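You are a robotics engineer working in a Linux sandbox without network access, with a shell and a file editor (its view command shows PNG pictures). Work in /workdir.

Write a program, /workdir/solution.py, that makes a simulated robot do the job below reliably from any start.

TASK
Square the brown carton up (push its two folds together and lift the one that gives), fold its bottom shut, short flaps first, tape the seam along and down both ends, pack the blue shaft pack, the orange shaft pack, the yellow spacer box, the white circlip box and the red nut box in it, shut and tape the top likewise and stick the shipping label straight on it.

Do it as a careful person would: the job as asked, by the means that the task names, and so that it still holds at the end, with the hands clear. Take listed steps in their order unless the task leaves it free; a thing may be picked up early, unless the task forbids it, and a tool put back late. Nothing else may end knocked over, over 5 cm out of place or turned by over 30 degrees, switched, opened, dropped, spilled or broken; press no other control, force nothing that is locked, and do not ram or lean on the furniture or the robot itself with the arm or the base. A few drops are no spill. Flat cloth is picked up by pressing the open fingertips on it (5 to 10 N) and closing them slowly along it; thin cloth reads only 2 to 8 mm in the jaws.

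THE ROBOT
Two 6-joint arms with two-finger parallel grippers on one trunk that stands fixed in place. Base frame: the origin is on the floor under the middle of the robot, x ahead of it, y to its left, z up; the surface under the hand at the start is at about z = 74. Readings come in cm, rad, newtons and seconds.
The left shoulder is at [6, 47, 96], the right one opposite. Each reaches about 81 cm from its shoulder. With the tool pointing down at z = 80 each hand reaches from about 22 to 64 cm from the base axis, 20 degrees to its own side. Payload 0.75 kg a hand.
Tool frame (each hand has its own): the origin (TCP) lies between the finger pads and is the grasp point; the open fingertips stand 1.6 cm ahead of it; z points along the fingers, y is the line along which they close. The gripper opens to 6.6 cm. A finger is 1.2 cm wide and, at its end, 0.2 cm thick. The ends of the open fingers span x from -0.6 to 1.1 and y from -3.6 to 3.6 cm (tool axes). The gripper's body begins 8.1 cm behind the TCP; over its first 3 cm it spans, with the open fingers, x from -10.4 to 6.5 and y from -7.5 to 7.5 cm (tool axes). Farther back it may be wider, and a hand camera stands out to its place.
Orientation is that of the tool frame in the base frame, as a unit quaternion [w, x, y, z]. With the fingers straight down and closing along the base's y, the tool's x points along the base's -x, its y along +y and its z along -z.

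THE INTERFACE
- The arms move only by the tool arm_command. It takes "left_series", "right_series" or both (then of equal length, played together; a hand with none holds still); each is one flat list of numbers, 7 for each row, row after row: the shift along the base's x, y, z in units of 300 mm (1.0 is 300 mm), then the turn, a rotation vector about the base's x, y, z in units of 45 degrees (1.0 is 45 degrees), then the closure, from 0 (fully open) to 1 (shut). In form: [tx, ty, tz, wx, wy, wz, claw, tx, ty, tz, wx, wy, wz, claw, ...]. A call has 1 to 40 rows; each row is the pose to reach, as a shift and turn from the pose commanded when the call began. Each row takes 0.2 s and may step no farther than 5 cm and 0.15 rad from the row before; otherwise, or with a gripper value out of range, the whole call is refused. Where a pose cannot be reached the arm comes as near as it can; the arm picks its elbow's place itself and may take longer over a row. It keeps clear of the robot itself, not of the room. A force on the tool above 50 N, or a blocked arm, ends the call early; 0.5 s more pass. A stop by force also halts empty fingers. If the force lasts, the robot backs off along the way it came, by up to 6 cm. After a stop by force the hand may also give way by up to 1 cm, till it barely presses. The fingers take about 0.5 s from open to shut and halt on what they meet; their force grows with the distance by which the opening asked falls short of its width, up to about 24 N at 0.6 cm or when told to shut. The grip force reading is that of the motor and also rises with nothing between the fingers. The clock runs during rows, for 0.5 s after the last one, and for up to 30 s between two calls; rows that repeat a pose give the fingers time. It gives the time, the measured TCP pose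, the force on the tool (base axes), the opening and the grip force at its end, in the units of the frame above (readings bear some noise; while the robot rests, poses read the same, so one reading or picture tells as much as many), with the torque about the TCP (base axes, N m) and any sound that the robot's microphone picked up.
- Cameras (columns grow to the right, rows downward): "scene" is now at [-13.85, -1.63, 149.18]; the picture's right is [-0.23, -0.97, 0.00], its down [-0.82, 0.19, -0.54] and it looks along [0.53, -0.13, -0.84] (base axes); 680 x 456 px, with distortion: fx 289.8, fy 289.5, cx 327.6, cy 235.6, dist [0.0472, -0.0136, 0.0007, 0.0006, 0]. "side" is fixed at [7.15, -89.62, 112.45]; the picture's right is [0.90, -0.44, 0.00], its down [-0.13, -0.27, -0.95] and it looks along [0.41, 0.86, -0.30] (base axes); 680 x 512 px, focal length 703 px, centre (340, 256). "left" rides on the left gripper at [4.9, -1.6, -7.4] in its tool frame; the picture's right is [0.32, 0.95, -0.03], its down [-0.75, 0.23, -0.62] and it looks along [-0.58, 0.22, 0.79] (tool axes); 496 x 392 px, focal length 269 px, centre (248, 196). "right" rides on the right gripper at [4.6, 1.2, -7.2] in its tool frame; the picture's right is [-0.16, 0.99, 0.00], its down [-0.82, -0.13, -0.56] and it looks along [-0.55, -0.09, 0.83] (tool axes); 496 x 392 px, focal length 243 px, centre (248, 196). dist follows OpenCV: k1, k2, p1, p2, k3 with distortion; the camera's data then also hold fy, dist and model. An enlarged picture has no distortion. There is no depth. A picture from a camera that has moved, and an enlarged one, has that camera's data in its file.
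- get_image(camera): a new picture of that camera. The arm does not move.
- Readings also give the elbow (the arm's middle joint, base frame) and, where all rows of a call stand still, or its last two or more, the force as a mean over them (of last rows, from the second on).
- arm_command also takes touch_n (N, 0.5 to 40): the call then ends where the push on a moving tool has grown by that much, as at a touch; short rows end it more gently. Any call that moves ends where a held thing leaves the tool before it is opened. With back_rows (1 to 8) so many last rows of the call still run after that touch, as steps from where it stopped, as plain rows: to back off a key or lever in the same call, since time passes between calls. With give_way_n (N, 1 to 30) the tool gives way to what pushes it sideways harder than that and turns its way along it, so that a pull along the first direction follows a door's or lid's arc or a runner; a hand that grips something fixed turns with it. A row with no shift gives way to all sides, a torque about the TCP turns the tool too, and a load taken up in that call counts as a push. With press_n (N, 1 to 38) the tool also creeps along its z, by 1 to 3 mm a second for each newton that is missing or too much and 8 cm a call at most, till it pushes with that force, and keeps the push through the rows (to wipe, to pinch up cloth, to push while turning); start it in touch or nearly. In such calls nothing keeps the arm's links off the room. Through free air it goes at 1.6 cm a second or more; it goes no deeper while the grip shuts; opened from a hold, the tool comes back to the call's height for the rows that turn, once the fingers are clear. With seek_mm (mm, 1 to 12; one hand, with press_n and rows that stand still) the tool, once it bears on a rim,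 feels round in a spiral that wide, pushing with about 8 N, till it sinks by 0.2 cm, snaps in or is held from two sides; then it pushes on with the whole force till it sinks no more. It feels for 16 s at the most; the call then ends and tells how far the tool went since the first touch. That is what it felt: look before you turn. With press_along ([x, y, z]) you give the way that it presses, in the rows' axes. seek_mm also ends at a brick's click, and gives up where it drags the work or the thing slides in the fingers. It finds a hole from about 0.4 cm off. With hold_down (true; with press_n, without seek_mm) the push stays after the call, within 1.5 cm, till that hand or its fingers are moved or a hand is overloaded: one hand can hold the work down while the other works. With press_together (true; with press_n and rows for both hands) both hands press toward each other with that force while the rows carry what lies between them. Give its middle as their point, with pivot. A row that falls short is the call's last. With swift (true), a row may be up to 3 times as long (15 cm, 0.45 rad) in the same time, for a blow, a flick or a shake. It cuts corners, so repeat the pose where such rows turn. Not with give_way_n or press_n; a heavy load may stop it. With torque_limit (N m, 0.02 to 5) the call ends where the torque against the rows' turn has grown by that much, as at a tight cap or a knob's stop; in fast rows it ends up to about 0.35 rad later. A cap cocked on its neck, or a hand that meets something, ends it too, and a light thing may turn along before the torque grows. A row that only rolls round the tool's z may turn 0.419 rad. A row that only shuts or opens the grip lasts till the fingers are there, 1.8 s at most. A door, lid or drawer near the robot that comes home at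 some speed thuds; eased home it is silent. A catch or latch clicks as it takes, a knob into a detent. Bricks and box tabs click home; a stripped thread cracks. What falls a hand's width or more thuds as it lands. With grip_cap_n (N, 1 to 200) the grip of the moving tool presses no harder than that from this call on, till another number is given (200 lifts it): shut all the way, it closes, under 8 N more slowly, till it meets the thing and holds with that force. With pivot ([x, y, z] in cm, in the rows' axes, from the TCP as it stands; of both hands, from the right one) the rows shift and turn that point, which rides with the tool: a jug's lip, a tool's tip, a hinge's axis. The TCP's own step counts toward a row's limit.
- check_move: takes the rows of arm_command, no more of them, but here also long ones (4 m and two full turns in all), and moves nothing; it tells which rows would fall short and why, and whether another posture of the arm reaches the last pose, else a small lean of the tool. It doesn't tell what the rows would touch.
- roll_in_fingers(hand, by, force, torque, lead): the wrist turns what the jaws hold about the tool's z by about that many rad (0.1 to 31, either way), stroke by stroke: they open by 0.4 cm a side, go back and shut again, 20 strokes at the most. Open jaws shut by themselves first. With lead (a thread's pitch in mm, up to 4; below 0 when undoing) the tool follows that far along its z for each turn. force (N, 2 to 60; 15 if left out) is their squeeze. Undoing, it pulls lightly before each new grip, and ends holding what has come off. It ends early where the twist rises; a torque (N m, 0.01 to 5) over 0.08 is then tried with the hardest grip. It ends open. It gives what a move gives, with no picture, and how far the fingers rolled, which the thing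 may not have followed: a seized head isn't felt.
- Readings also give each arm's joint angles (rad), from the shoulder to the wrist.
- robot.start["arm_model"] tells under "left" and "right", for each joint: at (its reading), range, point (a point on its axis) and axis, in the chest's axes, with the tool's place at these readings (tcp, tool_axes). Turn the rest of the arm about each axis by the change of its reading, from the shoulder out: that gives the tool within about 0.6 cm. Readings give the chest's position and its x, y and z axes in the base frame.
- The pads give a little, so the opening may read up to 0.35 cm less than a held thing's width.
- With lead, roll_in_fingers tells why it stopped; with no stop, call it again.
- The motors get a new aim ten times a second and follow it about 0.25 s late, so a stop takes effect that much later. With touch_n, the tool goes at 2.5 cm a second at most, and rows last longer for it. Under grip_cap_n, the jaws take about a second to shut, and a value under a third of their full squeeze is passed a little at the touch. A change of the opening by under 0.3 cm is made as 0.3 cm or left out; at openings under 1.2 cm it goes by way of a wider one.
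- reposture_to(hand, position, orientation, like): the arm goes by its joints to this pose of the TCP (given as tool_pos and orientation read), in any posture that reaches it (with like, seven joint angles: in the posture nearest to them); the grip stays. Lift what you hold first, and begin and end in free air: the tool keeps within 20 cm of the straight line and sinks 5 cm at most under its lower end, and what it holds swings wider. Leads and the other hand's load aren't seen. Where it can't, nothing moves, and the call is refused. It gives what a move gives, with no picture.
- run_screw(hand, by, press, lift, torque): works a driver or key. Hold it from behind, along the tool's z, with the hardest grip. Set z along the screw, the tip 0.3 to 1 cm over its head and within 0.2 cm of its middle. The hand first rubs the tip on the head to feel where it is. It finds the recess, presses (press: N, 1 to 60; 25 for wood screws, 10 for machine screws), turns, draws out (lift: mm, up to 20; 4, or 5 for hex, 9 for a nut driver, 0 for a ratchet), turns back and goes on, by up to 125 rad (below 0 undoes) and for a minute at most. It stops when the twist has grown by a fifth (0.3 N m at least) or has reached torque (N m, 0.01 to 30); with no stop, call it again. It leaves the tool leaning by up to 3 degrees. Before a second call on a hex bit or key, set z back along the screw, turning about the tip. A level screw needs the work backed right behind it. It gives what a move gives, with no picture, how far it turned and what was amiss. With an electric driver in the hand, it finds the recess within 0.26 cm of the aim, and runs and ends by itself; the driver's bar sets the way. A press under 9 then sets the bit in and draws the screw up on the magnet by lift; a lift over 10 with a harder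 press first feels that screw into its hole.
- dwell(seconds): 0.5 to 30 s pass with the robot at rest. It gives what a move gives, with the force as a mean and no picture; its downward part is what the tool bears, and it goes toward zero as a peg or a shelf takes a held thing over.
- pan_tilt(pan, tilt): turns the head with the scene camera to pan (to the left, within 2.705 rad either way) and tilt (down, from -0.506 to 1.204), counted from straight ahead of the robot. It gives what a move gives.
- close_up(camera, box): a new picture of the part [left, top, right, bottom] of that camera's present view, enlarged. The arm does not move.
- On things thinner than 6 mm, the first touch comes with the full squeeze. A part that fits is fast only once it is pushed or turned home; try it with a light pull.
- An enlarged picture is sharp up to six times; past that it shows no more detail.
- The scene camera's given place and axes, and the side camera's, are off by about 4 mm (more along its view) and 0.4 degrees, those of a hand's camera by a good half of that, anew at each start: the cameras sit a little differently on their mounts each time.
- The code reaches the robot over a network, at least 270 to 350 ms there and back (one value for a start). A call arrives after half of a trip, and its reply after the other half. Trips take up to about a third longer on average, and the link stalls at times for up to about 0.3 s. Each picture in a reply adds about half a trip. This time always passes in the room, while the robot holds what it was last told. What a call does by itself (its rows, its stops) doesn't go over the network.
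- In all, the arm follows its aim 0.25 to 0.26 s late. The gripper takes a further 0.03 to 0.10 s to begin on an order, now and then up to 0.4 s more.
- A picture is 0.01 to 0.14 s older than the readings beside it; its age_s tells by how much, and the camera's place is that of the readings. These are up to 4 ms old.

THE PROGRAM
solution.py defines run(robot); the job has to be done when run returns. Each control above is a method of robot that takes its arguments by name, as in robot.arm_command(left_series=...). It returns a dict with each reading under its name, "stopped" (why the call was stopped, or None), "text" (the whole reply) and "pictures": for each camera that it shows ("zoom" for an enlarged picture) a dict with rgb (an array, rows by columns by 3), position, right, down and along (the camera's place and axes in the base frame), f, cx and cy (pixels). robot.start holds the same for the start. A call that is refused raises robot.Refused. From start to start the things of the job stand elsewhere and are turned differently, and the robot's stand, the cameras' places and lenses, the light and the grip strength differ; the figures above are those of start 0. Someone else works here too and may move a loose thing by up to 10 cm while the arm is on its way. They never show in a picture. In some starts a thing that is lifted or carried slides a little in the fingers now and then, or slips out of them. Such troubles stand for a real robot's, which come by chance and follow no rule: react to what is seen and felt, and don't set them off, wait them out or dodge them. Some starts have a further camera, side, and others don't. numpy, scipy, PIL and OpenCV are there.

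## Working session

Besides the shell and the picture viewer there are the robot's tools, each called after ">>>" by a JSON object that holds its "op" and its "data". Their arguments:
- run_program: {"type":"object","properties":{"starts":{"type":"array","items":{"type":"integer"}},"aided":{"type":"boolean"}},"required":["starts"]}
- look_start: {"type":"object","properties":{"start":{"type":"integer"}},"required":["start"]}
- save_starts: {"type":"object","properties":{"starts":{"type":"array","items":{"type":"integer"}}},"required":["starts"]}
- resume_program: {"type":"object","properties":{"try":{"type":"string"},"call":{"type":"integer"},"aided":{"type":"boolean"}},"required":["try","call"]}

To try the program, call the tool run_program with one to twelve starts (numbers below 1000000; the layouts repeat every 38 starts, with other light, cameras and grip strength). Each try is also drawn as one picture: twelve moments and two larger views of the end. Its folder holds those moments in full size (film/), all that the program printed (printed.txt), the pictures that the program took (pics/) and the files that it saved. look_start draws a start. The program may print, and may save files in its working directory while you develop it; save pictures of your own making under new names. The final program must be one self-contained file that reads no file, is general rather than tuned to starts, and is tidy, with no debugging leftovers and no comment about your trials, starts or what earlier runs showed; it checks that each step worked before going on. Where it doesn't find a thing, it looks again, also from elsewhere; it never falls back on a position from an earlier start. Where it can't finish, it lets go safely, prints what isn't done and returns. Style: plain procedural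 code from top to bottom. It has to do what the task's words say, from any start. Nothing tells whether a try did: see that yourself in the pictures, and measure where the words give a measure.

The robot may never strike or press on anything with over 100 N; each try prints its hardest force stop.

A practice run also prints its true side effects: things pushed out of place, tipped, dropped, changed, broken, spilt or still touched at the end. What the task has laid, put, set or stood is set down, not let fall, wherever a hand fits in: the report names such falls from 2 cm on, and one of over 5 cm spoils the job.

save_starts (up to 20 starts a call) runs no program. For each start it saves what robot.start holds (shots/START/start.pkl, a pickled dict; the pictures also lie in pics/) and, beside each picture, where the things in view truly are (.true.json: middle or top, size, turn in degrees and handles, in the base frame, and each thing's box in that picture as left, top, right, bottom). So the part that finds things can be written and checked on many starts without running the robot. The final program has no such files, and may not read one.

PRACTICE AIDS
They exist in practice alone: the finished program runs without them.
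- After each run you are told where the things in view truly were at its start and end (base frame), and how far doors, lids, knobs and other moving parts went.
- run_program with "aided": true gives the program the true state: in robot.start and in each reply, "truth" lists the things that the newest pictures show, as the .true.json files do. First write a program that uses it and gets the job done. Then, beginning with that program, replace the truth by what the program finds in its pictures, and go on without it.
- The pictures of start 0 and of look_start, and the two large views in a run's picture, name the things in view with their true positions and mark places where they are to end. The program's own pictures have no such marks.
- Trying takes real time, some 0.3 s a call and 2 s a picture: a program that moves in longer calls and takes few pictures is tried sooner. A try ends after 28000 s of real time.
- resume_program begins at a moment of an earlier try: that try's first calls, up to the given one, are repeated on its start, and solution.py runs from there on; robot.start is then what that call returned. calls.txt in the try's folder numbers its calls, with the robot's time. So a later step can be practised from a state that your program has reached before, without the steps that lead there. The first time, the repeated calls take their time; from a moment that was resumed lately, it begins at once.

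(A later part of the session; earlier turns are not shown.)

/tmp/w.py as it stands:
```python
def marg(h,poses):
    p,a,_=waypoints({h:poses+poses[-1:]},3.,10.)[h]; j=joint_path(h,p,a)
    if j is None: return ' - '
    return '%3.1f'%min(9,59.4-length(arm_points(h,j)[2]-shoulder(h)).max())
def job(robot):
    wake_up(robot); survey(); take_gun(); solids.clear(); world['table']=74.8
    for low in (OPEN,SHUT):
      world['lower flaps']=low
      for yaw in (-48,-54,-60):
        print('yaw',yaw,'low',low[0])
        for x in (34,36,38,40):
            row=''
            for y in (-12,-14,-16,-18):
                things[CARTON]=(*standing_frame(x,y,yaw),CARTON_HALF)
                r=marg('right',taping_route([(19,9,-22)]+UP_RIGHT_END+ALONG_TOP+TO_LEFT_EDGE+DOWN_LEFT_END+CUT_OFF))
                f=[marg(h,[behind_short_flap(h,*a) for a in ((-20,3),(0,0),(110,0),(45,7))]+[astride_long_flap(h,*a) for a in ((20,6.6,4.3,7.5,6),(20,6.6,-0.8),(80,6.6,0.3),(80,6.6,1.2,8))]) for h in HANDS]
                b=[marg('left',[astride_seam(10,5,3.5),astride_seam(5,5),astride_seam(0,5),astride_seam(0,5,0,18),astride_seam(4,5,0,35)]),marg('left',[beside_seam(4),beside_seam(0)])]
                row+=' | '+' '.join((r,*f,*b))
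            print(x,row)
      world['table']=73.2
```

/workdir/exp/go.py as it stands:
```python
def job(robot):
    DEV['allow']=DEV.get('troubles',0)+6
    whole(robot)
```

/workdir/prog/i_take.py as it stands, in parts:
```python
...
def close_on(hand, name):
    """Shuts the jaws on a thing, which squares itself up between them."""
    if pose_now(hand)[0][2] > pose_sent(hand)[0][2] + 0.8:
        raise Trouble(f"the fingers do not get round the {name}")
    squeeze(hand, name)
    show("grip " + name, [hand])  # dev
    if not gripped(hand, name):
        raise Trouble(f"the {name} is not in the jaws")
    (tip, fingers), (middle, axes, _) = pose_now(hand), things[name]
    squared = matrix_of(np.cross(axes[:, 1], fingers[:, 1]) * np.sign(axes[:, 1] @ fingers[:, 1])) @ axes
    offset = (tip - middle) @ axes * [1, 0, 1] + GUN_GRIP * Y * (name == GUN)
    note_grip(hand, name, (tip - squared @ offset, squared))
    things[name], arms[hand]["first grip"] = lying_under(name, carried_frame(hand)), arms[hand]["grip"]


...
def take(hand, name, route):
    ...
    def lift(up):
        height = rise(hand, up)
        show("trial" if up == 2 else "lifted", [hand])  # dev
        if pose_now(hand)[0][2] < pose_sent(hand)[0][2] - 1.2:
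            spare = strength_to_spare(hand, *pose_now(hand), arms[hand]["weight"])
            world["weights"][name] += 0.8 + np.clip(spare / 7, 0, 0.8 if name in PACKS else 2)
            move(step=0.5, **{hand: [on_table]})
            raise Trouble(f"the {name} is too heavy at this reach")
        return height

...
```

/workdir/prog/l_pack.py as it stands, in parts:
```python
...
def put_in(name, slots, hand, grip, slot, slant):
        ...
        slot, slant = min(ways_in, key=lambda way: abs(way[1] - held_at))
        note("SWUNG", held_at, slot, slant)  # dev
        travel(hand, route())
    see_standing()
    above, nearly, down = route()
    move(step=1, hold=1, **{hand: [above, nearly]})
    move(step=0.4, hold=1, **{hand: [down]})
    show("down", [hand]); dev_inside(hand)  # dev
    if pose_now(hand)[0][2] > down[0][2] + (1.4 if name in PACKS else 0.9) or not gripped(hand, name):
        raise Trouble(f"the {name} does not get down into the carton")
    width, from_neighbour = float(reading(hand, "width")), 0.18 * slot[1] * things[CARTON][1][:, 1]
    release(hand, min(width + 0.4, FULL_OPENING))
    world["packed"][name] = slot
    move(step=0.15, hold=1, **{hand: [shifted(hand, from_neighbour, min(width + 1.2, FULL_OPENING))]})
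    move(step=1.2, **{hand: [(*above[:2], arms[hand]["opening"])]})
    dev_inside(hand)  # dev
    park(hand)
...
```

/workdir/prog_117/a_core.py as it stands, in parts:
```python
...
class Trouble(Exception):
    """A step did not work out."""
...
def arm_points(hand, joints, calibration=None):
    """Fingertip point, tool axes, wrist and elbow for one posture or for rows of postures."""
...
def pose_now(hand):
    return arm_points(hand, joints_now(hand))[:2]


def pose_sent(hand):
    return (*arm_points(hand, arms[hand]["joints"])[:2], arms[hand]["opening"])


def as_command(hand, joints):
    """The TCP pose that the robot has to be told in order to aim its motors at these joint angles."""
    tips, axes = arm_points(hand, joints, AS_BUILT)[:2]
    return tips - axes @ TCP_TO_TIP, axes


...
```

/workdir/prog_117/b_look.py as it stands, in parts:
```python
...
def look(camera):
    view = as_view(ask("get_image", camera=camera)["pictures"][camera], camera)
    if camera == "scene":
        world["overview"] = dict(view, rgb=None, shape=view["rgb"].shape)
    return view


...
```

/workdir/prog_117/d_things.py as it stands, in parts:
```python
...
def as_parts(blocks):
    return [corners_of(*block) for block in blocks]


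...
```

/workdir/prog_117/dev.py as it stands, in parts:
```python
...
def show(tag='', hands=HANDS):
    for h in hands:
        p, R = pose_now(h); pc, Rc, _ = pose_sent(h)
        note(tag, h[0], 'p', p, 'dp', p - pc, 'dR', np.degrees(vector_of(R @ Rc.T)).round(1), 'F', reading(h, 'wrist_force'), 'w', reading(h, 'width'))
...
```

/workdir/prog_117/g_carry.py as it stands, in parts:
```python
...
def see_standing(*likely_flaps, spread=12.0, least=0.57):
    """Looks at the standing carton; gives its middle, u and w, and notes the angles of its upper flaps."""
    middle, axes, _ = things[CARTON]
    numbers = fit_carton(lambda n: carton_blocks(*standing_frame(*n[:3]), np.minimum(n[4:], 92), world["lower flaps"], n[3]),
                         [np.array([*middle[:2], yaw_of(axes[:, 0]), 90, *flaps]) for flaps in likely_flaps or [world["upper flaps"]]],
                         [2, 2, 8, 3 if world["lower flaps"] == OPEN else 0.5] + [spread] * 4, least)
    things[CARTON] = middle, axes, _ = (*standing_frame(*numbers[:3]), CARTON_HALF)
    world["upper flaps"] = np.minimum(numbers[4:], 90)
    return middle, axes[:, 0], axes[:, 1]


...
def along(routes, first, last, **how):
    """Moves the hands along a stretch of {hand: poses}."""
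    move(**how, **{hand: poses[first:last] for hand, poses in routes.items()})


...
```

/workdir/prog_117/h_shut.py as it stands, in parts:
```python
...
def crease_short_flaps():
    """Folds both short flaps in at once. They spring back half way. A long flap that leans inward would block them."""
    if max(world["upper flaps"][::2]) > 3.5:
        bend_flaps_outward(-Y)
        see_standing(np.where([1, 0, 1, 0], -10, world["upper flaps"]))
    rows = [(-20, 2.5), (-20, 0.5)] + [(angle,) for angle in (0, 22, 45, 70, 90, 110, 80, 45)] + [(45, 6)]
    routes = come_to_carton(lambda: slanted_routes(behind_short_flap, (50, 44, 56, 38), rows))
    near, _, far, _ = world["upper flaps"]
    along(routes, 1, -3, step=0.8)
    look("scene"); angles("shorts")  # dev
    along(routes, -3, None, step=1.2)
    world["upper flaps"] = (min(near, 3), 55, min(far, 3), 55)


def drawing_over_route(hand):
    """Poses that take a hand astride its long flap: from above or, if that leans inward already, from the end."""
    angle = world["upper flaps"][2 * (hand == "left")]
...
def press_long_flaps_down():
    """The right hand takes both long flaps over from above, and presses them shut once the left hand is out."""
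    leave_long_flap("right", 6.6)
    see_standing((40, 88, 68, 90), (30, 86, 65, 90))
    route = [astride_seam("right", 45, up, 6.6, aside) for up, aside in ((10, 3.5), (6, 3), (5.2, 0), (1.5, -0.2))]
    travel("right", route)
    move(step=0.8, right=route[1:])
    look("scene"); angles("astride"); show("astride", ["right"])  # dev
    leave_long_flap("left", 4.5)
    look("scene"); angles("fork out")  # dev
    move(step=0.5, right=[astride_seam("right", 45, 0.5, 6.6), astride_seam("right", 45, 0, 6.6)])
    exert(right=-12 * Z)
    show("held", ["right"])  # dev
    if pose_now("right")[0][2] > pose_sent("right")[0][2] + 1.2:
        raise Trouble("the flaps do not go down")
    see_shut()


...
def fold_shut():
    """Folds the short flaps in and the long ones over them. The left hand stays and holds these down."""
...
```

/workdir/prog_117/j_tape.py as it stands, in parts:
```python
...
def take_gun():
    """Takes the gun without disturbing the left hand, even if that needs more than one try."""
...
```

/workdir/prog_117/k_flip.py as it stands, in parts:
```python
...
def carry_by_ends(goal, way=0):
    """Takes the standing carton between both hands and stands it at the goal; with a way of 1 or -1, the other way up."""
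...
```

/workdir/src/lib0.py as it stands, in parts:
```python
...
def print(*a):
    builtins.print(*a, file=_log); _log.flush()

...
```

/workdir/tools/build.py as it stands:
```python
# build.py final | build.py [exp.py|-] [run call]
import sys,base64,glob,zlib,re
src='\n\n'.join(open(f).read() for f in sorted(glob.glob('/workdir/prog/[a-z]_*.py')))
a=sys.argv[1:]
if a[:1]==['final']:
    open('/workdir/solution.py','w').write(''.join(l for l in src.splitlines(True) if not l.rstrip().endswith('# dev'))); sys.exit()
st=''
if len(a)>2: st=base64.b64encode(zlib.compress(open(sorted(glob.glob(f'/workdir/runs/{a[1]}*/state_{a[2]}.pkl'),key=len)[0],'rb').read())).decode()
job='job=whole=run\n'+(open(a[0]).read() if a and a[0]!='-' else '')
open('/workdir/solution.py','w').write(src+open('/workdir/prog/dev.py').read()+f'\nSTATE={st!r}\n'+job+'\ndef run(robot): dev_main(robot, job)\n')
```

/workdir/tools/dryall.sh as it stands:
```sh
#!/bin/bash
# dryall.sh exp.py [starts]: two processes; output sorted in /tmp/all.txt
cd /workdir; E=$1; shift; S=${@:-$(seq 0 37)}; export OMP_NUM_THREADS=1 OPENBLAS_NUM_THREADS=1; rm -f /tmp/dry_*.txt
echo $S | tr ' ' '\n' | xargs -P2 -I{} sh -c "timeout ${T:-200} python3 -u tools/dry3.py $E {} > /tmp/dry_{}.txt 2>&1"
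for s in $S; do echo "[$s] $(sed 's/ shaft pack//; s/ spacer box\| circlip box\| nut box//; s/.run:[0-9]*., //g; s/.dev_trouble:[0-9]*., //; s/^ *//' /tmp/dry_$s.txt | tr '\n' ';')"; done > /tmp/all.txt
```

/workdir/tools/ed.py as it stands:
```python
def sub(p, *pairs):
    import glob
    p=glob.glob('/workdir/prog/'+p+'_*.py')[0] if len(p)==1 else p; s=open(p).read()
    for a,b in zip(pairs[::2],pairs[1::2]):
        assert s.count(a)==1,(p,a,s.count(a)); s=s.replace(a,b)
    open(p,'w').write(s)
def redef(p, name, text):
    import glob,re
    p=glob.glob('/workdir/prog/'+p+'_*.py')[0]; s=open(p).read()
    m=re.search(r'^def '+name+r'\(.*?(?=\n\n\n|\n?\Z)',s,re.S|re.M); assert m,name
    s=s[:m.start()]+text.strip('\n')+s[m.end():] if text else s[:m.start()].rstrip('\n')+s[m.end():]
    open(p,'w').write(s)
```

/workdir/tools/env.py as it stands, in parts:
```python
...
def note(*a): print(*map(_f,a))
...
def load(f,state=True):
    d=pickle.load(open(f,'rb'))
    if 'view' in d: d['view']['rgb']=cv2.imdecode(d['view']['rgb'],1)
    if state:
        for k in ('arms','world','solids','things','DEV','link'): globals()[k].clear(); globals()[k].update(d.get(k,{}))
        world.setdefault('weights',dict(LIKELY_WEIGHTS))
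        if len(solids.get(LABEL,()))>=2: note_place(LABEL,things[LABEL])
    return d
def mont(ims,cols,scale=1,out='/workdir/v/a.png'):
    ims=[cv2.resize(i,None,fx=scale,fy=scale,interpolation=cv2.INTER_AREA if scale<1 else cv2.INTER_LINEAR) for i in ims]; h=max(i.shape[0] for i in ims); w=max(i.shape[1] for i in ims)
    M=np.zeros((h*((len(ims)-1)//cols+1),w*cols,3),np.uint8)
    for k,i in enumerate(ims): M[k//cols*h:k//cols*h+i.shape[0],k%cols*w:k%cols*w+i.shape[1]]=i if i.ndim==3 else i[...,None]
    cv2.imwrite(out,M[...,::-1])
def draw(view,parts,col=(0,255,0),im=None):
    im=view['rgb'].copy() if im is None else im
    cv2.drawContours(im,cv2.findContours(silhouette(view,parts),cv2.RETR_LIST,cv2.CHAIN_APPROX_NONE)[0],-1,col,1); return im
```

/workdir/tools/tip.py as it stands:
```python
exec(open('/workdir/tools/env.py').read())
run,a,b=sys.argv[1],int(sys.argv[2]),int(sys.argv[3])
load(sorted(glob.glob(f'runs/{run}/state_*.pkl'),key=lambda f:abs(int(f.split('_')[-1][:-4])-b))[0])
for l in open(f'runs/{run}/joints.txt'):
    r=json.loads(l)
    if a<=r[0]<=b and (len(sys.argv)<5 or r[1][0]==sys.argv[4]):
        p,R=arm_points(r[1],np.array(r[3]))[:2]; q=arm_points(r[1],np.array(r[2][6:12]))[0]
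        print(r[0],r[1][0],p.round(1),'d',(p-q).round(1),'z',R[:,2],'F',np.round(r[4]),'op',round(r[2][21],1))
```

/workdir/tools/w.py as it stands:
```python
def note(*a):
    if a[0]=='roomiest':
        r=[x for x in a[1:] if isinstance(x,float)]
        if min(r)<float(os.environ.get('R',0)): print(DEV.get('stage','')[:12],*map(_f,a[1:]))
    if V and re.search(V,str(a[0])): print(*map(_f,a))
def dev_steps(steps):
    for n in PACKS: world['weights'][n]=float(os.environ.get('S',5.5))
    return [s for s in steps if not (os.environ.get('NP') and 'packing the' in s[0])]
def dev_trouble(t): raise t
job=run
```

```bash
cd /workdir && cat prog/j_tape.py prog/k_flip.py; awk '$1>=205 && $1<=225' runs/111_start70/log.txt | cut -c1-200 | sed 's/  */ /g'
```

```text
# ------------------------------------------------------------------ taping

# The roller's way over the carton, as rows of u, height and the gun's slant.
UP_RIGHT_END = [(17.5, 0.8, -55), (14.7, 0.5, -55), (14.7, 3, -57), (14.7, 5.4, -58)]
OVER_EDGE = [(16, 6.5, -55), (15, 7.8, -40), (12.2, 7.5, -15)]
TO_MIDDLE = [(12.2, 7.5, -15), (12, 6.15, -15), (0, 6.15, -15)]
FROM_MIDDLE = [(0.5, 7.2, -10), (0.5, 6.15, -10), (-8, 6.15, 0), (-13.3, 6.15, 15)]
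ROUND_EDGE = [(-14.5, 7, 30), (-16, 6.3, 45), (-15.8, 4.6, 56)]
DOWN_LEFT_END = [(-15.8, 4.6, 56), (-14.7, 4.4, 57), (-14.7, 2.2, 60), (-14.7, 0, 63)]
CUT_OFF = [(-15.4, 0, 35), (-20, 1, 35), (-20, 6, 20), (-19, 12, 0)]
BESIDE_GUN = (GUN, "table", "left")
TAB_HEIGHTS = (3.8, 1.4)   # where the tape has to show on the ends


def gun_on_carton(along_seam, height, slant):
    """The gun's middle and axes with its roller in the plane of the seam."""
    middle, axes, _ = things[CARTON]
    gun_axes = axes @ turn(Y, 90 - slant) @ turn(X, 90)
    return middle + axes @ [along_seam, 0, height] - gun_axes @ GUN_ROLLER, gun_axes


def taping_route(rows):
    """The right hand's poses for rows of the roller's way; with less slant where the arm would not reach."""
    def route(way, height, slant):
        return [holding_at("right", gun_on_carton(way, height, slant))]

    return [route(*most_room("right", [(way, height, share * slant) for share in np.linspace(1, 0.6, 11)], route, (*solids, *HANDS, "table"), 0.7)[1])[0]
            for way, height, slant in rows]


def route_to_gun(slant, swivel=0, frame=None):
    """Poses that lead to the gun's handle, just behind the roll."""
    fingers = turn(Z, swivel) @ tool(lean(X, slant), x=X)
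    return [in_frame(frame or things[GUN], GUN_GRIP + (slant - GUN_SLANT) / 35 * X + up * Z, fingers, 5.5) for up in (10, 3, 0)]


def take_gun():
    """Takes the gun without disturbing the left hand, even if that needs more than one try."""
    def best_grip():
        return most_room("right", itertools.product(GUN_SLANTS[:3], GUN_SWIVELS), route_to_gun, BESIDE_GUN, 0.9)

    for _ in range(3):
        try:
            find(GUN)
            note("roomiest", "gun", *best_grip())  # dev
            if best_grip()[0] < 0:
                slide_gun([GUN_SLANT])
            return take("right", GUN, functools.partial(route_to_gun, *best_grip()[1]))
        except Trouble as trouble:
            note("RETRY", str(trouble))  # dev
            print(f"Trouble in taking the gun: {trouble}.")
            free_hand("right")
    raise Trouble("the gun cannot be taken")


def slide_gun(slants):
    """Slides the gun to the place nearest its own where it can be gripped at one of these slants while the carton is at the taping place."""
    def handy(place, enough):
        return (min(gap_to_others(GUN, block) for block in gun_blocks(*place[:2])) > enough - 0.9
                and most_room("right", zip(slants), lambda slant: route_to_gun(slant, 0, place), BESIDE_GUN, enough)[0] >= enough)

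    middle, axes, half = world.setdefault("gun's place", find(GUN))
    shifts = sorted((length([x, y, yaw / 10]), x, y, yaw) for x in range(-6, 15) for y in range(-6, 7) for yaw in (0, 9, -9, 18, -18))
    for size, x, y, yaw in shifts:
        goal = middle + [x, y, 0], turn(Z, yaw) @ axes, half
        with carton_imagined(world["taping place"], SHUT, world["lower flaps"]):
            if not handy(goal, min(1.2 + size, 1.8)):
                continue
        note("slide gun", x, y, yaw, shift_between(goal, things[GUN]))  # dev
        if shift_between(goal, things[GUN]) < 0.5:
            return
        room, grip = most_room("right", itertools.product(GUN_SLANTS, GUN_SWIVELS),
                               lambda *grip: route_to_gun(*grip) + route_to_gun(*grip, goal)[::-1], BESIDE_GUN)
        note("roomiest", "slide", room, grip)  # dev
        if room > 0:
            reach_round("right", GUN, functools.partial(route_to_gun, *grip))
            close_on("right", GUN)
            move(step=0.6, swing=2, hold=1, right=[holding_at("right", goal)])
            leave("right", goal)
            return park("right")


def put_gun_back():
    (middle, axes, _), own = find(GUN), world["gun's place"]
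    if length(middle - own[0]) > 3.5 or np.degrees(angle_between(axes, own[1])) > 22:
        slide_gun(GUN_SLANTS)


def beside_seam(up):
    """The pose in which one pad of the left hand holds the carton down at its far edge, out of the gun's way."""
    fingers = tool(lean(heading(-35), 58), x=-Z) @ turn(Z, -40)
    return on_carton([-4, 6.8, CARTON_HALF[2] + 0.3 + up] + FULL_OPENING / 2 * fingers[:, 1], fingers, FULL_OPENING)


def roll_on(rows, push):
    """Rolls through the rows, and presses from the second on.

    Where the arm goes farther than the carton lets the roller, the gun has tilted in the jaws; the arm then follows up.
    """
    move(step=0.8, swing=4, right=taping_route(rows[:1]))
    for row in rows[1:-1]:
        for _ in range(3):
            move(step=0.6, swing=4, hold=2, push={"left": -22 * Z - 0.7 * push * FLAT, "right": push},
                 left=[pose_sent("left")], right=taping_route([row]))
            middle, axes = carried_frame("right")
            roller, give = middle + axes @ GUN_ROLLER, push + 10 * (push @ axes[:, 1]) * axes[:, 1]
            beyond = (roller - on_carton([row[0], 0, row[1]], axes, 0)[0]) @ unit(push)
            back = -beyond * give / (give @ unit(push))
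            axes = matrix_of(np.cross(axes[:, 0], back) / (GUN_ROLLER - GUN_GRIP)[0]) @ axes
            note_grip("right", GUN, (roller + back - axes @ GUN_ROLLER, axes))
            dev_gun("on %.2f" % beyond)  # dev
            if beyond < 0.35:
                break
    move(step=0.6, swing=4, right=taping_route(rows[-2:]))
    dev_gun("rolled")  # dev


def lift_roller(rows):
    """Eases the roller off the carton and looks how the gun sits in the jaws by now."""
    move(step=0.7, swing=5, push={"left": -22 * Z, "right": 0 * Z}, left=[pose_sent("left")], right=taping_route(rows))
    see_in_hand("right")
    dev_gun("seen")  # dev


def run_tape(force):
    """Rolls the tape up the right end, along the seam and down the left end, and cuts it."""
    travel("right", taping_route([(19, 9, -22)] + UP_RIGHT_END + TO_MIDDLE + ROUND_EDGE))
    see_in_hand("right")
    link["sounds"] = ""  # dev
    lift_roller(UP_RIGHT_END[:1])
    roll_on(UP_RIGHT_END, -force * see_shut()[1])
    lift_roller(OVER_EDGE)
    roll_on(TO_MIDDLE, -force * Z)
    exert(left=0 * Z)
    move(left=[shifted("left", Z), astride_seam("left", 35, 4)])
    travel("left", [beside_seam(up) for up in (4, 0)])
    move(step=1, left=[beside_seam(0)])
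    exert(left=-22 * Z)
    lift_roller(FROM_MIDDLE[:1])
    _, u, _ = see_shut()
    roll_on(FROM_MIDDLE, -force * Z)
    lift_roller(ROUND_EDGE)
    roll_on(DOWN_LEFT_END, force * u)
    move(step=0.6, swing=3, right=taping_route(CUT_OFF[:1]))
    lift_roller(CUT_OFF[1:2])
    move(step=1, swing=4, right=taping_route(CUT_OFF[2:]))
    exert(left=0 * Z)
    move(left=[beside_seam(4)])
    park("left")


def tape_shows(view, spots):
    """For each spot (u, height) in the plane of the seam, whether it is more strongly coloured than the board on both sides, or glints."""
    middle, axes, _ = things[CARTON]
    points = np.array([[[way, side, height] for side in (-1.2, 1.2, -4.2, 4.2)] for way, height in spots])
    pixels = project(view, middle + points @ axes.T)[0].astype(np.float32)
    red, _, blue = cv2.remap(colour_logs(view, 2.0), pixels, None, cv2.INTER_LINEAR, borderMode=cv2.BORDER_REPLICATE).T
    contrast = (red - blue)[:2].mean(0) / (red - blue)[2:].max(0) + 3 * (red[:2].mean(0) - red[2:].max(0))
    dev_view("tape", view, pixels=pixels); note("tape", contrast)  # dev
    hidden = cv2.remap(hidden_part(view).astype(np.uint8), pixels, None, cv2.INTER_NEAREST).any(1)
    return (contrast > 1.35) & (hidden | (np.abs(red[2] - red[3]) < 0.3))


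def tape_on_top_and_left_end():
    """Looks at the flaps, which no hand is on. Without tape they are not shut: half open, they can have the same outline."""
    see_standing(world["upper flaps"], SHUT, (46, 90, 46, 90), HALF_OPEN, (0, 55, 0, 55), (33, 85, 0, 85), (0, 85, 33, 85))
    if max(world["upper flaps"][::2]) < 12:
        return False
    spots = [(-CARTON_HALF[0], height) for height in TAB_HEIGHTS] + [(way, CARTON_HALF[2]) for way in range(-12, 13, 3)]
    taped = tape_shows(look_closely(corners_of(*things[CARTON]), 3), spots)
    if taped[2:].sum() > 3:
        see_standing(SHUT, spread=2)
    elif world["upper flaps"][2] > 72:
        see_standing(HALF_OPEN, spread=2)
    return taped.all()


def tape_on_right_end():
    """The scene camera cannot see this end; the right hand's can."""
    def route(back, up, slant):
        return [on_carton([END + back, 0, up], tool(lean(-X, slant), x=-Z), FULL_OPENING)]

    travel("right", route(*roomiest("right", itertools.product((6, 9), (7, 10), (25, 15, 35)), route)))
    view = look("right")
    park("right")
    return tape_shows(view, [(CARTON_HALF[0], height) for height in TAB_HEIGHTS]).all()


def seal():
    """Shuts the carton and tapes it; again as long as the tape shows a gap."""
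    forces = [7, 8.5]
    while not (tape_on_top_and_left_end() and tape_on_right_end()):
        if not forces:
            raise Trouble("the tape does not lie all along the seam and down both ends")
        if shift_between(things[CARTON], (*standing_frame(*world["taping place"]), CARTON_HALF)) > 2.5:
            if max(world["upper flaps"]) < 15:
                carry_by_flaps(world["taping place"])
            elif not world["packed"]:
                carry_by_ends(world["taping place"])
        fold_shut()
        take_gun()
        run_tape(forces.pop(0))
        put_down("right", things[GUN])
        park("right")
# ------------------------------------------------------------------ turning the carton over

def on_end_wall(hand, frame, height, twist, tilt, out=0.0, up=0.0):
    """The pose in which both pads of a hand bear on the end wall on its side."""
    half_turn = turn(Z, 180 * (hand == "left"))
    tip = [CARTON_HALF[0] + 0.6 * abs(cos_sin(tilt)[1]) + out, 0, height]
    return in_frame((frame[0] + up * Z, frame[1] @ half_turn), tip, turn(X, twist) @ tool(lean(-X, 90 - tilt), x=Z), FULL_OPENING)


def squeezing_route(hand, goal, way, twist, tilt):
    """Poses that come at an end wall, carry the carton to the goal and leave it. With a way of 1 or -1 they roll it over."""
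    middle, axes, _ = things[CARTON]
    start, height = np.array([*middle[:2], yaw_of(axes[:, 0])]), -1.5 if way else 2.5
    poses = [on_end_wall(hand, (middle, axes), height, twist, tilt, out, up) for out, up in ((2.5, 6), (2, 0), (0, 0))]
    for t, lift in [(t, 2.5 if way else 0.8) for t in np.linspace(0, 1, 19)] + [(1, 0)]:
        (place, level), (c, s) = standing_frame(*(start + t * (goal - start))), cos_sin(180 * t * abs(way))
        rolled = level @ turn(X, 180 * t * way)
        above_mat = (place[2] - world["table"] - MAT + height) * c if c > 0 else (height - CARTON_HALF[2]) * c
        frame = place * FLAT + (world["table"] + MAT + min(above_mat + lift + 20 * s, 21)) * Z - height * rolled[:, 2], rolled
        poses.append(on_end_wall(hand, frame, height, twist, tilt * c))
    return poses + [on_end_wall(hand, frame, height, twist, tilt * c, out, up) for out, up in ((2.5, 0.3), (3, 7))]


def carry_by_ends(goal, way=0):
    """Takes the standing carton between both hands and stands it at the goal; with a way of 1 or -1, the other way up."""
    grips = sorted(itertools.product(range(-180, 180, 10), (17, -17)), key=lambda grip: -grip[1] * cos_sin(grip[0])[0])

    def route_of(hand):
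        return squeezing_route(hand, goal, way, *roomiest(hand, grips, lambda *grip: squeezing_route(hand, goal, way, *grip), AT_WORK))

    def pushes(yaw):
        return {hand: 18 * SIDE[hand] * heading(yaw) for hand in HANDS}

    routes = come_to_carton(lambda: {hand: route_of(hand) for hand in HANDS})
    along(routes, 1, 2)
    along(routes, 2, 3, step=0.5)
    exert(**pushes(yaw_of(things[CARTON][1][:, 0])))
    show("squeeze")  # dev
    along(routes, 3, 4, step=0.6)
    along(routes, 4, -3, step=1.5, swing=5, push=pushes(goal[2]))
    show("carried"); look("scene"); angles()  # dev
    along(routes, -3, -2, step=0.4, hold=1)
    exert(left=0 * Z, right=0 * Z)
    along(routes, -2, None, step=1.2)
    if way:
        world.update({"lower flaps": SHUT, "upper flaps": OPEN})
    note_standing(goal)
    see_standing()
205 carton fit [ 35.31 -0.03 -90.22 89.2 -0. -1.03 0.23 -1.29] 0.93 0.80
205 carton (26.60 -0.10 86.90) -91.00 90 {}
205 CKPT laying the tape gun ready t 460.30 cpu 53.87
206 spotted red tape gun scene 0.98 0.98 [ 51.77 -37.68 76.27] 40.00
206 slide gun 0 0 0 0.00
206 CKPT bringing the carton to the taping place t 460.30 cpu 54.02
206 roomiest left 3.15 (-5 16)
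206 roomiest right 8.91 (-5 10)
209 carton fit [ 35.31 -0.03 -90.27 89.24 0. -1.04 0.21 -1.23] 0.93 0.80
209 carton (26.60 -0.10 86.90) -91.00 90 {}
211 pinch l p [35.1 14.8 95.91] dp [-0.27 -0.23 -0.17] dR [-0.3 0.5 -0.6] F [-3.8 0.4 -0.7] w 0.24
211 pinch r p [ 34.83 -14.31 96.12] dp [-0.43 0.27 -0.07] dR [0.6 0.4 0.3] F [0.2 2.4 1.3] w 0.24
213 carried l p [28.53 -4.98 97.44] dp [ 0.19 0.08 -0.14] dR [-0. -0.4 0.1] F [-2.7 11.4 -4.2] w 0.24
213 carried r p [ 46.06 -28.15 97.72] dp [-0.3 0.4 0.02] dR [0.5 0.3 0.5] F [-13.2 -0.8 -4.2] w 0.24
214 carton (31.00 -22.20 89.20) -52.00 90 {leftB:-12.9 rightB:-12.5}
218 carton fit [ 37.99 -16.79 -50.43 85.89 -0. -1.69 0.65 -1.23] 1.00 0.80
218 carton (30.70 -21.80 86.90) -51.00 90 {backwall:94.3 leftwall:85.7 rightwall:85.7}
218 CKPT shutting and taping its bottom t 481.90 cpu 54.80
219 carton fit [ 37.99 -16.78 -50.42 85.86 -0.14 -1.69 0.68 -1.23] 1.00 0.80
219 carton (30.70 -21.80 86.90) -51.00 90 {backwall:94.3 leftwall:85.7 rightwall:85.7}
222 carton fit [ 37.96 -16.78 -50.38 85.74 -0.37 -1.89 0.46 -1.19] 1.00 0.86
222 carton (30.70 -21.80 86.90) -51.00 90 {leftwall:85.7 rightwall:85.7}
225 shorts carton (31.30 -22.20 86.90) -47.00 90 {backB:-7.1 backwall:93.9 frontB:-5.2 leftB:72.1 leftwall:86.1 rightB:75.5 rightwall:86.1}
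```

```bash
cd /workdir && cat > /tmp/sh.py <<'EOF'
import glob,re,sys
import numpy as np
rows=[]
for f in sorted(sum((glob.glob(f'/workdir/runs/{a}_*/log.txt') for a in '095 096 097 105 109 110 111 117'.split()),[])):
    top=False; fit=None
    for l in open(f):
        if 'CKPT turning' in l: top=True
        if 'carton fit' in l: fit=[float(x) for x in re.search(r'\[(.*?)\]',l).group(1).split()]
        if ' shorts ' in l and len(fit)==8:
            k='T' if top else 'B'
            g=lambda n: float((re.findall(n+k+r':([-\d.]+)',l) or [90])[0])
            rows.append((top,round(fit[3]-90,1),g('left'),g('right'),f[14:-8].replace('start','')))
for top in (False,True):
    r=[x for x in rows if x[0]==top]; print(top,len(r),np.percentile([x[1] for x in r],[0,5,25,50,75,95,100]))
    for x in sorted(r,key=lambda x:x[1]):
        if abs(x[1])>2 or min(x[2:4])<98: print('  ',x[1:])
EOF
python3 /tmp/sh.py; grep -n 'corner angle' prog/*.py | cut -c1-200; sed -n '/^def fit_carton/,/^def /p' prog/*.py
```

```text
False 87 [-10.6   -2.    -0.8   -0.4   -0.15   0.37   0.5 ]
   (-10.6, 71.8, 67.6, '111_70')
   (-4.3, 72.1, 75.5, '111_70')
   (-2.3, 105.0, 109.1, '117_47')
   (-2.2, 101.8, 106.7, '095_15')
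   (-1.3, 90.0, 1.9, '097_25')
   (-0.0, 90.0, 90.0, '095_36')
True 61 [-2.4 -2.3 -1.9 -1.3 -0.4  0.5  1. ]
   (-2.4, 104.2, 107.2, '109_29')
   (-2.3, 105.4, 109.5, '105_0')
   (-2.3, 103.3, 109.3, '109_27')
   (-2.3, 103.1, 108.1, '110_27')
   (-2.3, 105.7, 106.5, '111_51')
   (-2.2, 107.3, 108.7, '096_20')
   (-2.2, 100.9, 105.5, '109_18')
   (-2.1, 103.2, 106.0, '117_26')
   (-1.0, 100.4, 58.3, '111_52')
   (-0.9, 103.6, 59.1, '111_52')
   (-0.8, 102.6, 58.4, '111_52')
prog/a_core.py:602:    world.update({"table": 74.0, "table felt": False, "camera": np.zeros(6), "casts": {}, "packed": {}, "corner angle": 2.0,
prog/dev.py:37:    world.setdefault('packed', {}); world.setdefault('weights', dict(LIKELY_WEIGHTS)); world.setdefault('corner angle', 2.0)
prog/f_square.py:6:PAST_UPRIGHT = 101.0                                           # from this corner angle on, a push from above leans the carton over
prog/f_square.py:43:    things[CARTON], world["corner angle"] = (*lying_frame(x, y, yaw, angle), CARTON_HALF), angle
prog/f_square.py:154:    Gives the corner angle that the carton has then, or None if it has been moved or did not give.
prog/f_square.py:186:    """Opens the carton between the hands until the right hand alone can hold it. Gives its left fold, u and corner angle."""
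prog/f_square.py:213:        (middle, axes, _), angle = things[CARTON], world["corner angle"]
def fit_carton(blocks, guesses, spread, least=0.57):
    """Fits blocks(numbers) to a new picture of the carton, and searches for it if need be. The numbers begin with x, y and yaw."""
    def shape(numbers):
        return as_parts(blocks(numbers))

    def fitted(border, groups):
        view = look_closely(np.vstack([part for group in groups for part in shape(group[0])]), border)
        fit = max((best_fit(view, "brown", hidden_part(view), shape, group, spread, 0.35) for group in groups), key=lambda fit: fit[1] * fit[2])
        dev_view("carton", view, parts=shape(fit[0]), guesses=guesses); note("carton fit", *fit); angles()  # dev
        return fit[0], fit[1] * (fit[2] > 0.3)

    numbers, agreement = fitted(5, [[guess] for guess in guesses])
    if agreement < 0.7:
        steps = (0, 3.5, -3.5, 7, -7, 10.5, -10.5)
        shifts = np.pad(list(itertools.product(steps, steps, (0, 15, -15))), ((0, 0), (0, len(spread) - 3)))
        numbers, agreement = fitted(5, [[fitted(15, [guess + shifts for guess in guesses])[0]], [numbers]])
    if agreement < least:
        raise Trouble("the carton is not as expected")
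    solids[CARTON] = blocks(numbers)
    return numbers


def lying_frame(x, y, yaw, corner_angle, tilt=0.0):
```

```bash
cd /workdir && cat > /tmp/t.py <<'EOF'
exec(open('/workdir/tools/env.py').read())
d=load('runs/111_start70/view_0253_carton.pkl'); v=d['view']
def look_closely(*a): return v
def angles(*a): pass
for k in range(2):
    see_standing(world["upper flaps"], SHUT, (46, 90, 46, 90), HALF_OPEN, (0, 55, 0, 55), (33, 85, 0, 85), (0, 85, 33, 85))
im1=draw(v,as_parts(solids[CARTON]))
see_standing((0, 55, 0, 55)); im2=draw(v,as_parts(solids[CARTON]))
see_standing((-6, 45, -6, 45))
mont([im1,im2],2,0.9)
EOF
python3 /tmp/t.py
```

```text
carton fit [ 36.4  -19.45 -45.93  84.84  70.03  86.    -5.31  86.  ] 0.91 0.82
carton fit [ 36.4  -19.45 -45.93  84.85  72.42  86.    -5.3   86.  ] 0.92 0.83
carton fit [ 36.4  -19.44 -45.9   84.72  -5.8   62.33  -5.3   55.  ] 0.88 0.81
carton fit [ 36.39 -19.43 -45.91  84.61  -5.8   40.02  -5.33  45.  ] 1.00 0.91
```

View /workdir/v/a.png

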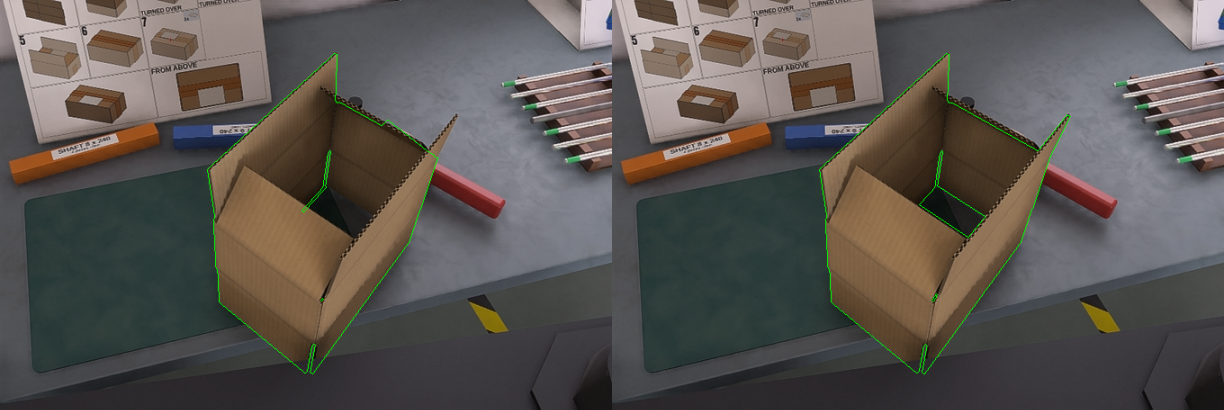

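```bash
cd /workdir && python3 - <<'EOF'
exec(open('/workdir/tools/ed.py').read())
sub('j','''    see_standing(world["upper flaps"], SHUT, (46, 90, 46, 90), HALF_OPEN, (0, 55, 0, 55), (33, 85, 0, 85), (0, 85, 33, 85))
''','''    see_standing(world["upper flaps"], SHUT, (46, 90, 46, 90), HALF_OPEN, (0, 55, 0, 55), (0, 38, 0, 38), (33, 85, 0, 85), (0, 85, 33, 85))
''','''        fold_shut()
        take_gun()
''','''        if abs(world["corner angle"] - 90) > 3 and not world["packed"]:   # a squeeze from the ends squares it again
            note("RESQUARE", world["corner angle"])  # dev
            carry_by_ends(world["taping place"])
        fold_shut()
        take_gun()
''')
sub('g','''    world["upper flaps"] = np.minimum(numbers[4:], 90)
''','''    world["corner angle"], world["upper flaps"] = numbers[3], np.minimum(numbers[4:], 90)
''','''and notes the angles of its upper flaps.''','''and notes the angles of its corner and upper flaps.''')
sub('h','''    along(routes, 1, -3, step=0.8)
    look("scene"); angles("shorts")  # dev
    along(routes, -3, None, step=1.2)
    world["upper flaps"] = (min(near, 3), 55, min(far, 3), 55)
''','''    along(routes, 1, -3, step=0.8)
    blocked = max(map(held_up_by, HANDS)) > 2
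    look("scene"); angles("shorts"); show("creased")  # dev
    along(routes, -3, None, step=1.2)
    world["upper flaps"] = (min(near, 3), 55, min(far, 3), 55)
    if blocked:
        raise Trouble("the short flaps do not fold in")
''','''    if pose_now("right")[0][2] > pose_sent("right")[0][2] + 1.2:''','''    if held_up_by("right") > 1.2:''')
sub('a','''def as_command(hand, joints):''','''def held_up_by(hand):
    """How far a hand has stayed above the pose that it was sent to."""
    return pose_now(hand)[0][2] - pose_sent(hand)[0][2]


def as_command(hand, joints):''')
sub('i','''    if pose_now(hand)[0][2] > pose_sent(hand)[0][2] + 0.8:''','''    if held_up_by(hand) > 0.8:''',
'''        if pose_now(hand)[0][2] < pose_sent(hand)[0][2] - 1.2:''','''        if held_up_by(hand) < -1.2:''')
sub('l','''    if pose_now(hand)[0][2] > down[0][2] + (1.4 if name in PACKS else 0.9) or''','''    if held_up_by(hand) > (1.4 if name in PACKS else 0.9) or''')
EOF
grep -n 'pose_now(.*)\[0\]\[2\]' prog/*.py | cut -c1-170; python3 tools/tip.py 111_start70 223 224;  python3 tools/tip.py 111_start70 294 295; python3 tools/tip.py 111_start70 338 339; python3 - <<'EOF'
exec(open('/workdir/tools/env.py').read())
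import collections
o=[]
for f in sorted(glob.glob('runs/109_*/log.txt')+glob.glob('runs/11[017]_*/log.txt')):
    J=collections.defaultdict(dict)
    for l in open(f.replace('log','joints')):
        r=json.loads(l); J[r[0]][r[1]]=r
    for l in open(f):
        if ' shorts ' in l:
            o.append(max(arm_points(h,np.array(r[3]),AS_BUILT)[0][2]-arm_points(h,np.array(r[2][6:12]),AS_BUILT)[0][2] for h,r in J[int(l.split()[0])-1].items()))
print(np.sort(o).round(1))
EOF
```

```text
prog/a_core.py:265:    return pose_now(hand)[0][2] - pose_sent(hand)[0][2]
prog/e_calibrate.py:137:        height = pose_now("left")[0][2]
prog/f_square.py:139:        short = {hand: max(pose_now(hand)[0][2] - pose_sent(hand)[0][2] - 0.1, 0) for hand in HANDS}
prog/f_square.py:172:        note("touch", height, pose_now("left")[0][2] - fold[2], pose_now("right")[0][2] - fold[2] - 0.56)  # dev
prog/f_square.py:174:        note("push", force, pose_now("left")[0][2] - fold[2], pose_now("right")[0][2] - fold[2] - 0.56, [(pose_now(hand)[0] - pose_sent(hand)[0]) @ u
223 l [ 32.7 -10.5  93.9] d [ 0.3 -0.5  3. ] z [ 0.5  -0.62 -0.6 ] F [ 0. -0. 18.] op 5.6
223 r [ 43.6 -23.2  93.6] d [0.1 0.3 2.7] z [-0.47  0.61 -0.63] F [-0. -2. 30.] op 5.6
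224 l [ 32.9 -10.5  93.8] d [ 0.5 -0.5  3.5] z [ 0.5  -0.63 -0.6 ] F [-1.  2. 18.] op 5.6
224 r [ 43.7 -23.1  93.5] d [0.1 0.4 3.2] z [-0.47  0.62 -0.63] F [-2. -2. 34.] op 5.6
294 l [31.4 -7.7 96.9] d [ 0.1  0.  -0.1] z [ 0.44 -0.7  -0.56] F [-3.  9.  1.] op 5.6
294 r [ 43.  -26.5  96.9] d [-0.   0.  -0.1] z [-0.44  0.7  -0.56] F [12.  1. -1.] op 5.6
295 l [ 33.3 -10.   93.9] d [ 0.8 -0.3  3.5] z [ 0.42 -0.69 -0.59] F [-1.  5. 20.] op 5.6
295 r [ 42.5 -24.2  94.1] d [0.6 0.4 3.8] z [-0.36  0.69 -0.63] F [-2. -7. 40.] op 5.6
338 l [ 32.8 -10.2  94.2] d [ 0.2 -0.   0.4] z [ 0.46 -0.61 -0.64] F [-4. 12.  3.] op 5.6
338 r [ 42.9 -23.6  94. ] d [0.  0.1 0.2] z [-0.46  0.61 -0.64] F [ 2. -1.  6.] op 5.6
339 l [32.7 -9.9 90.9] d [0.2 0.  0.6] z [ 0.47 -0.61 -0.64] F [ 1. -3.  7.] op 5.6
339 r [ 43.  -23.7  90.6] d [-0.   0.2  0.2] z [-0.46  0.62 -0.64] F [2. 1. 8.] op 5.6
[0.4 0.4 0.4 0.5 0.5 0.5 0.5 0.5 0.5 0.5 0.5 0.6 0.6 0.6 0.6 0.6 0.6 0.6 0.6 0.6 0.6 0.6 0.6 0.6 0.6 0.6 0.6 0.6 0.6 0.6 0.6 0.6 0.6 0.6 0.6 0.6 0.6 0.6 0.6 0.6 0.6 0.6 0.6 0.7 0.7 0.7 0.7 0.7 0.7 0.7 0.7 0.7 0.7 0.7
 0.7 0.7 0.7 0.7 0.7 0.7 0.7 0.7 0.7 0.7 0.7 0.7 0.7 0.7 0.7 0.7 0.7 0.7 0.7 0.7 0.8 0.8 0.8 0.8 0.8 0.8 0.8 0.8 0.8 0.8 3.5 3.7 3.8 3.8 4. ]
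```

```bash
cd /workdir && python3 - <<'EOF'
exec(open('/workdir/tools/ed.py').read())
sub('f','max(pose_now(hand)[0][2] - pose_sent(hand)[0][2] - 0.1, 0)','max(held_up_by(hand) - 0.1, 0)')
EOF
T=250 tools/dryall.sh tools/w.py 0 1 > /dev/null; cut -c1-150 /tmp/all.txt; python3 -m pyflakes solution.py 2>&1 | head -3; python3 tools/build.py exp/go.py
```

```text
[0] 0 ok 1182 425 11.3;
[1] 1 ok 1341 486 13.1;
python3.13: No module named pyflakes
```

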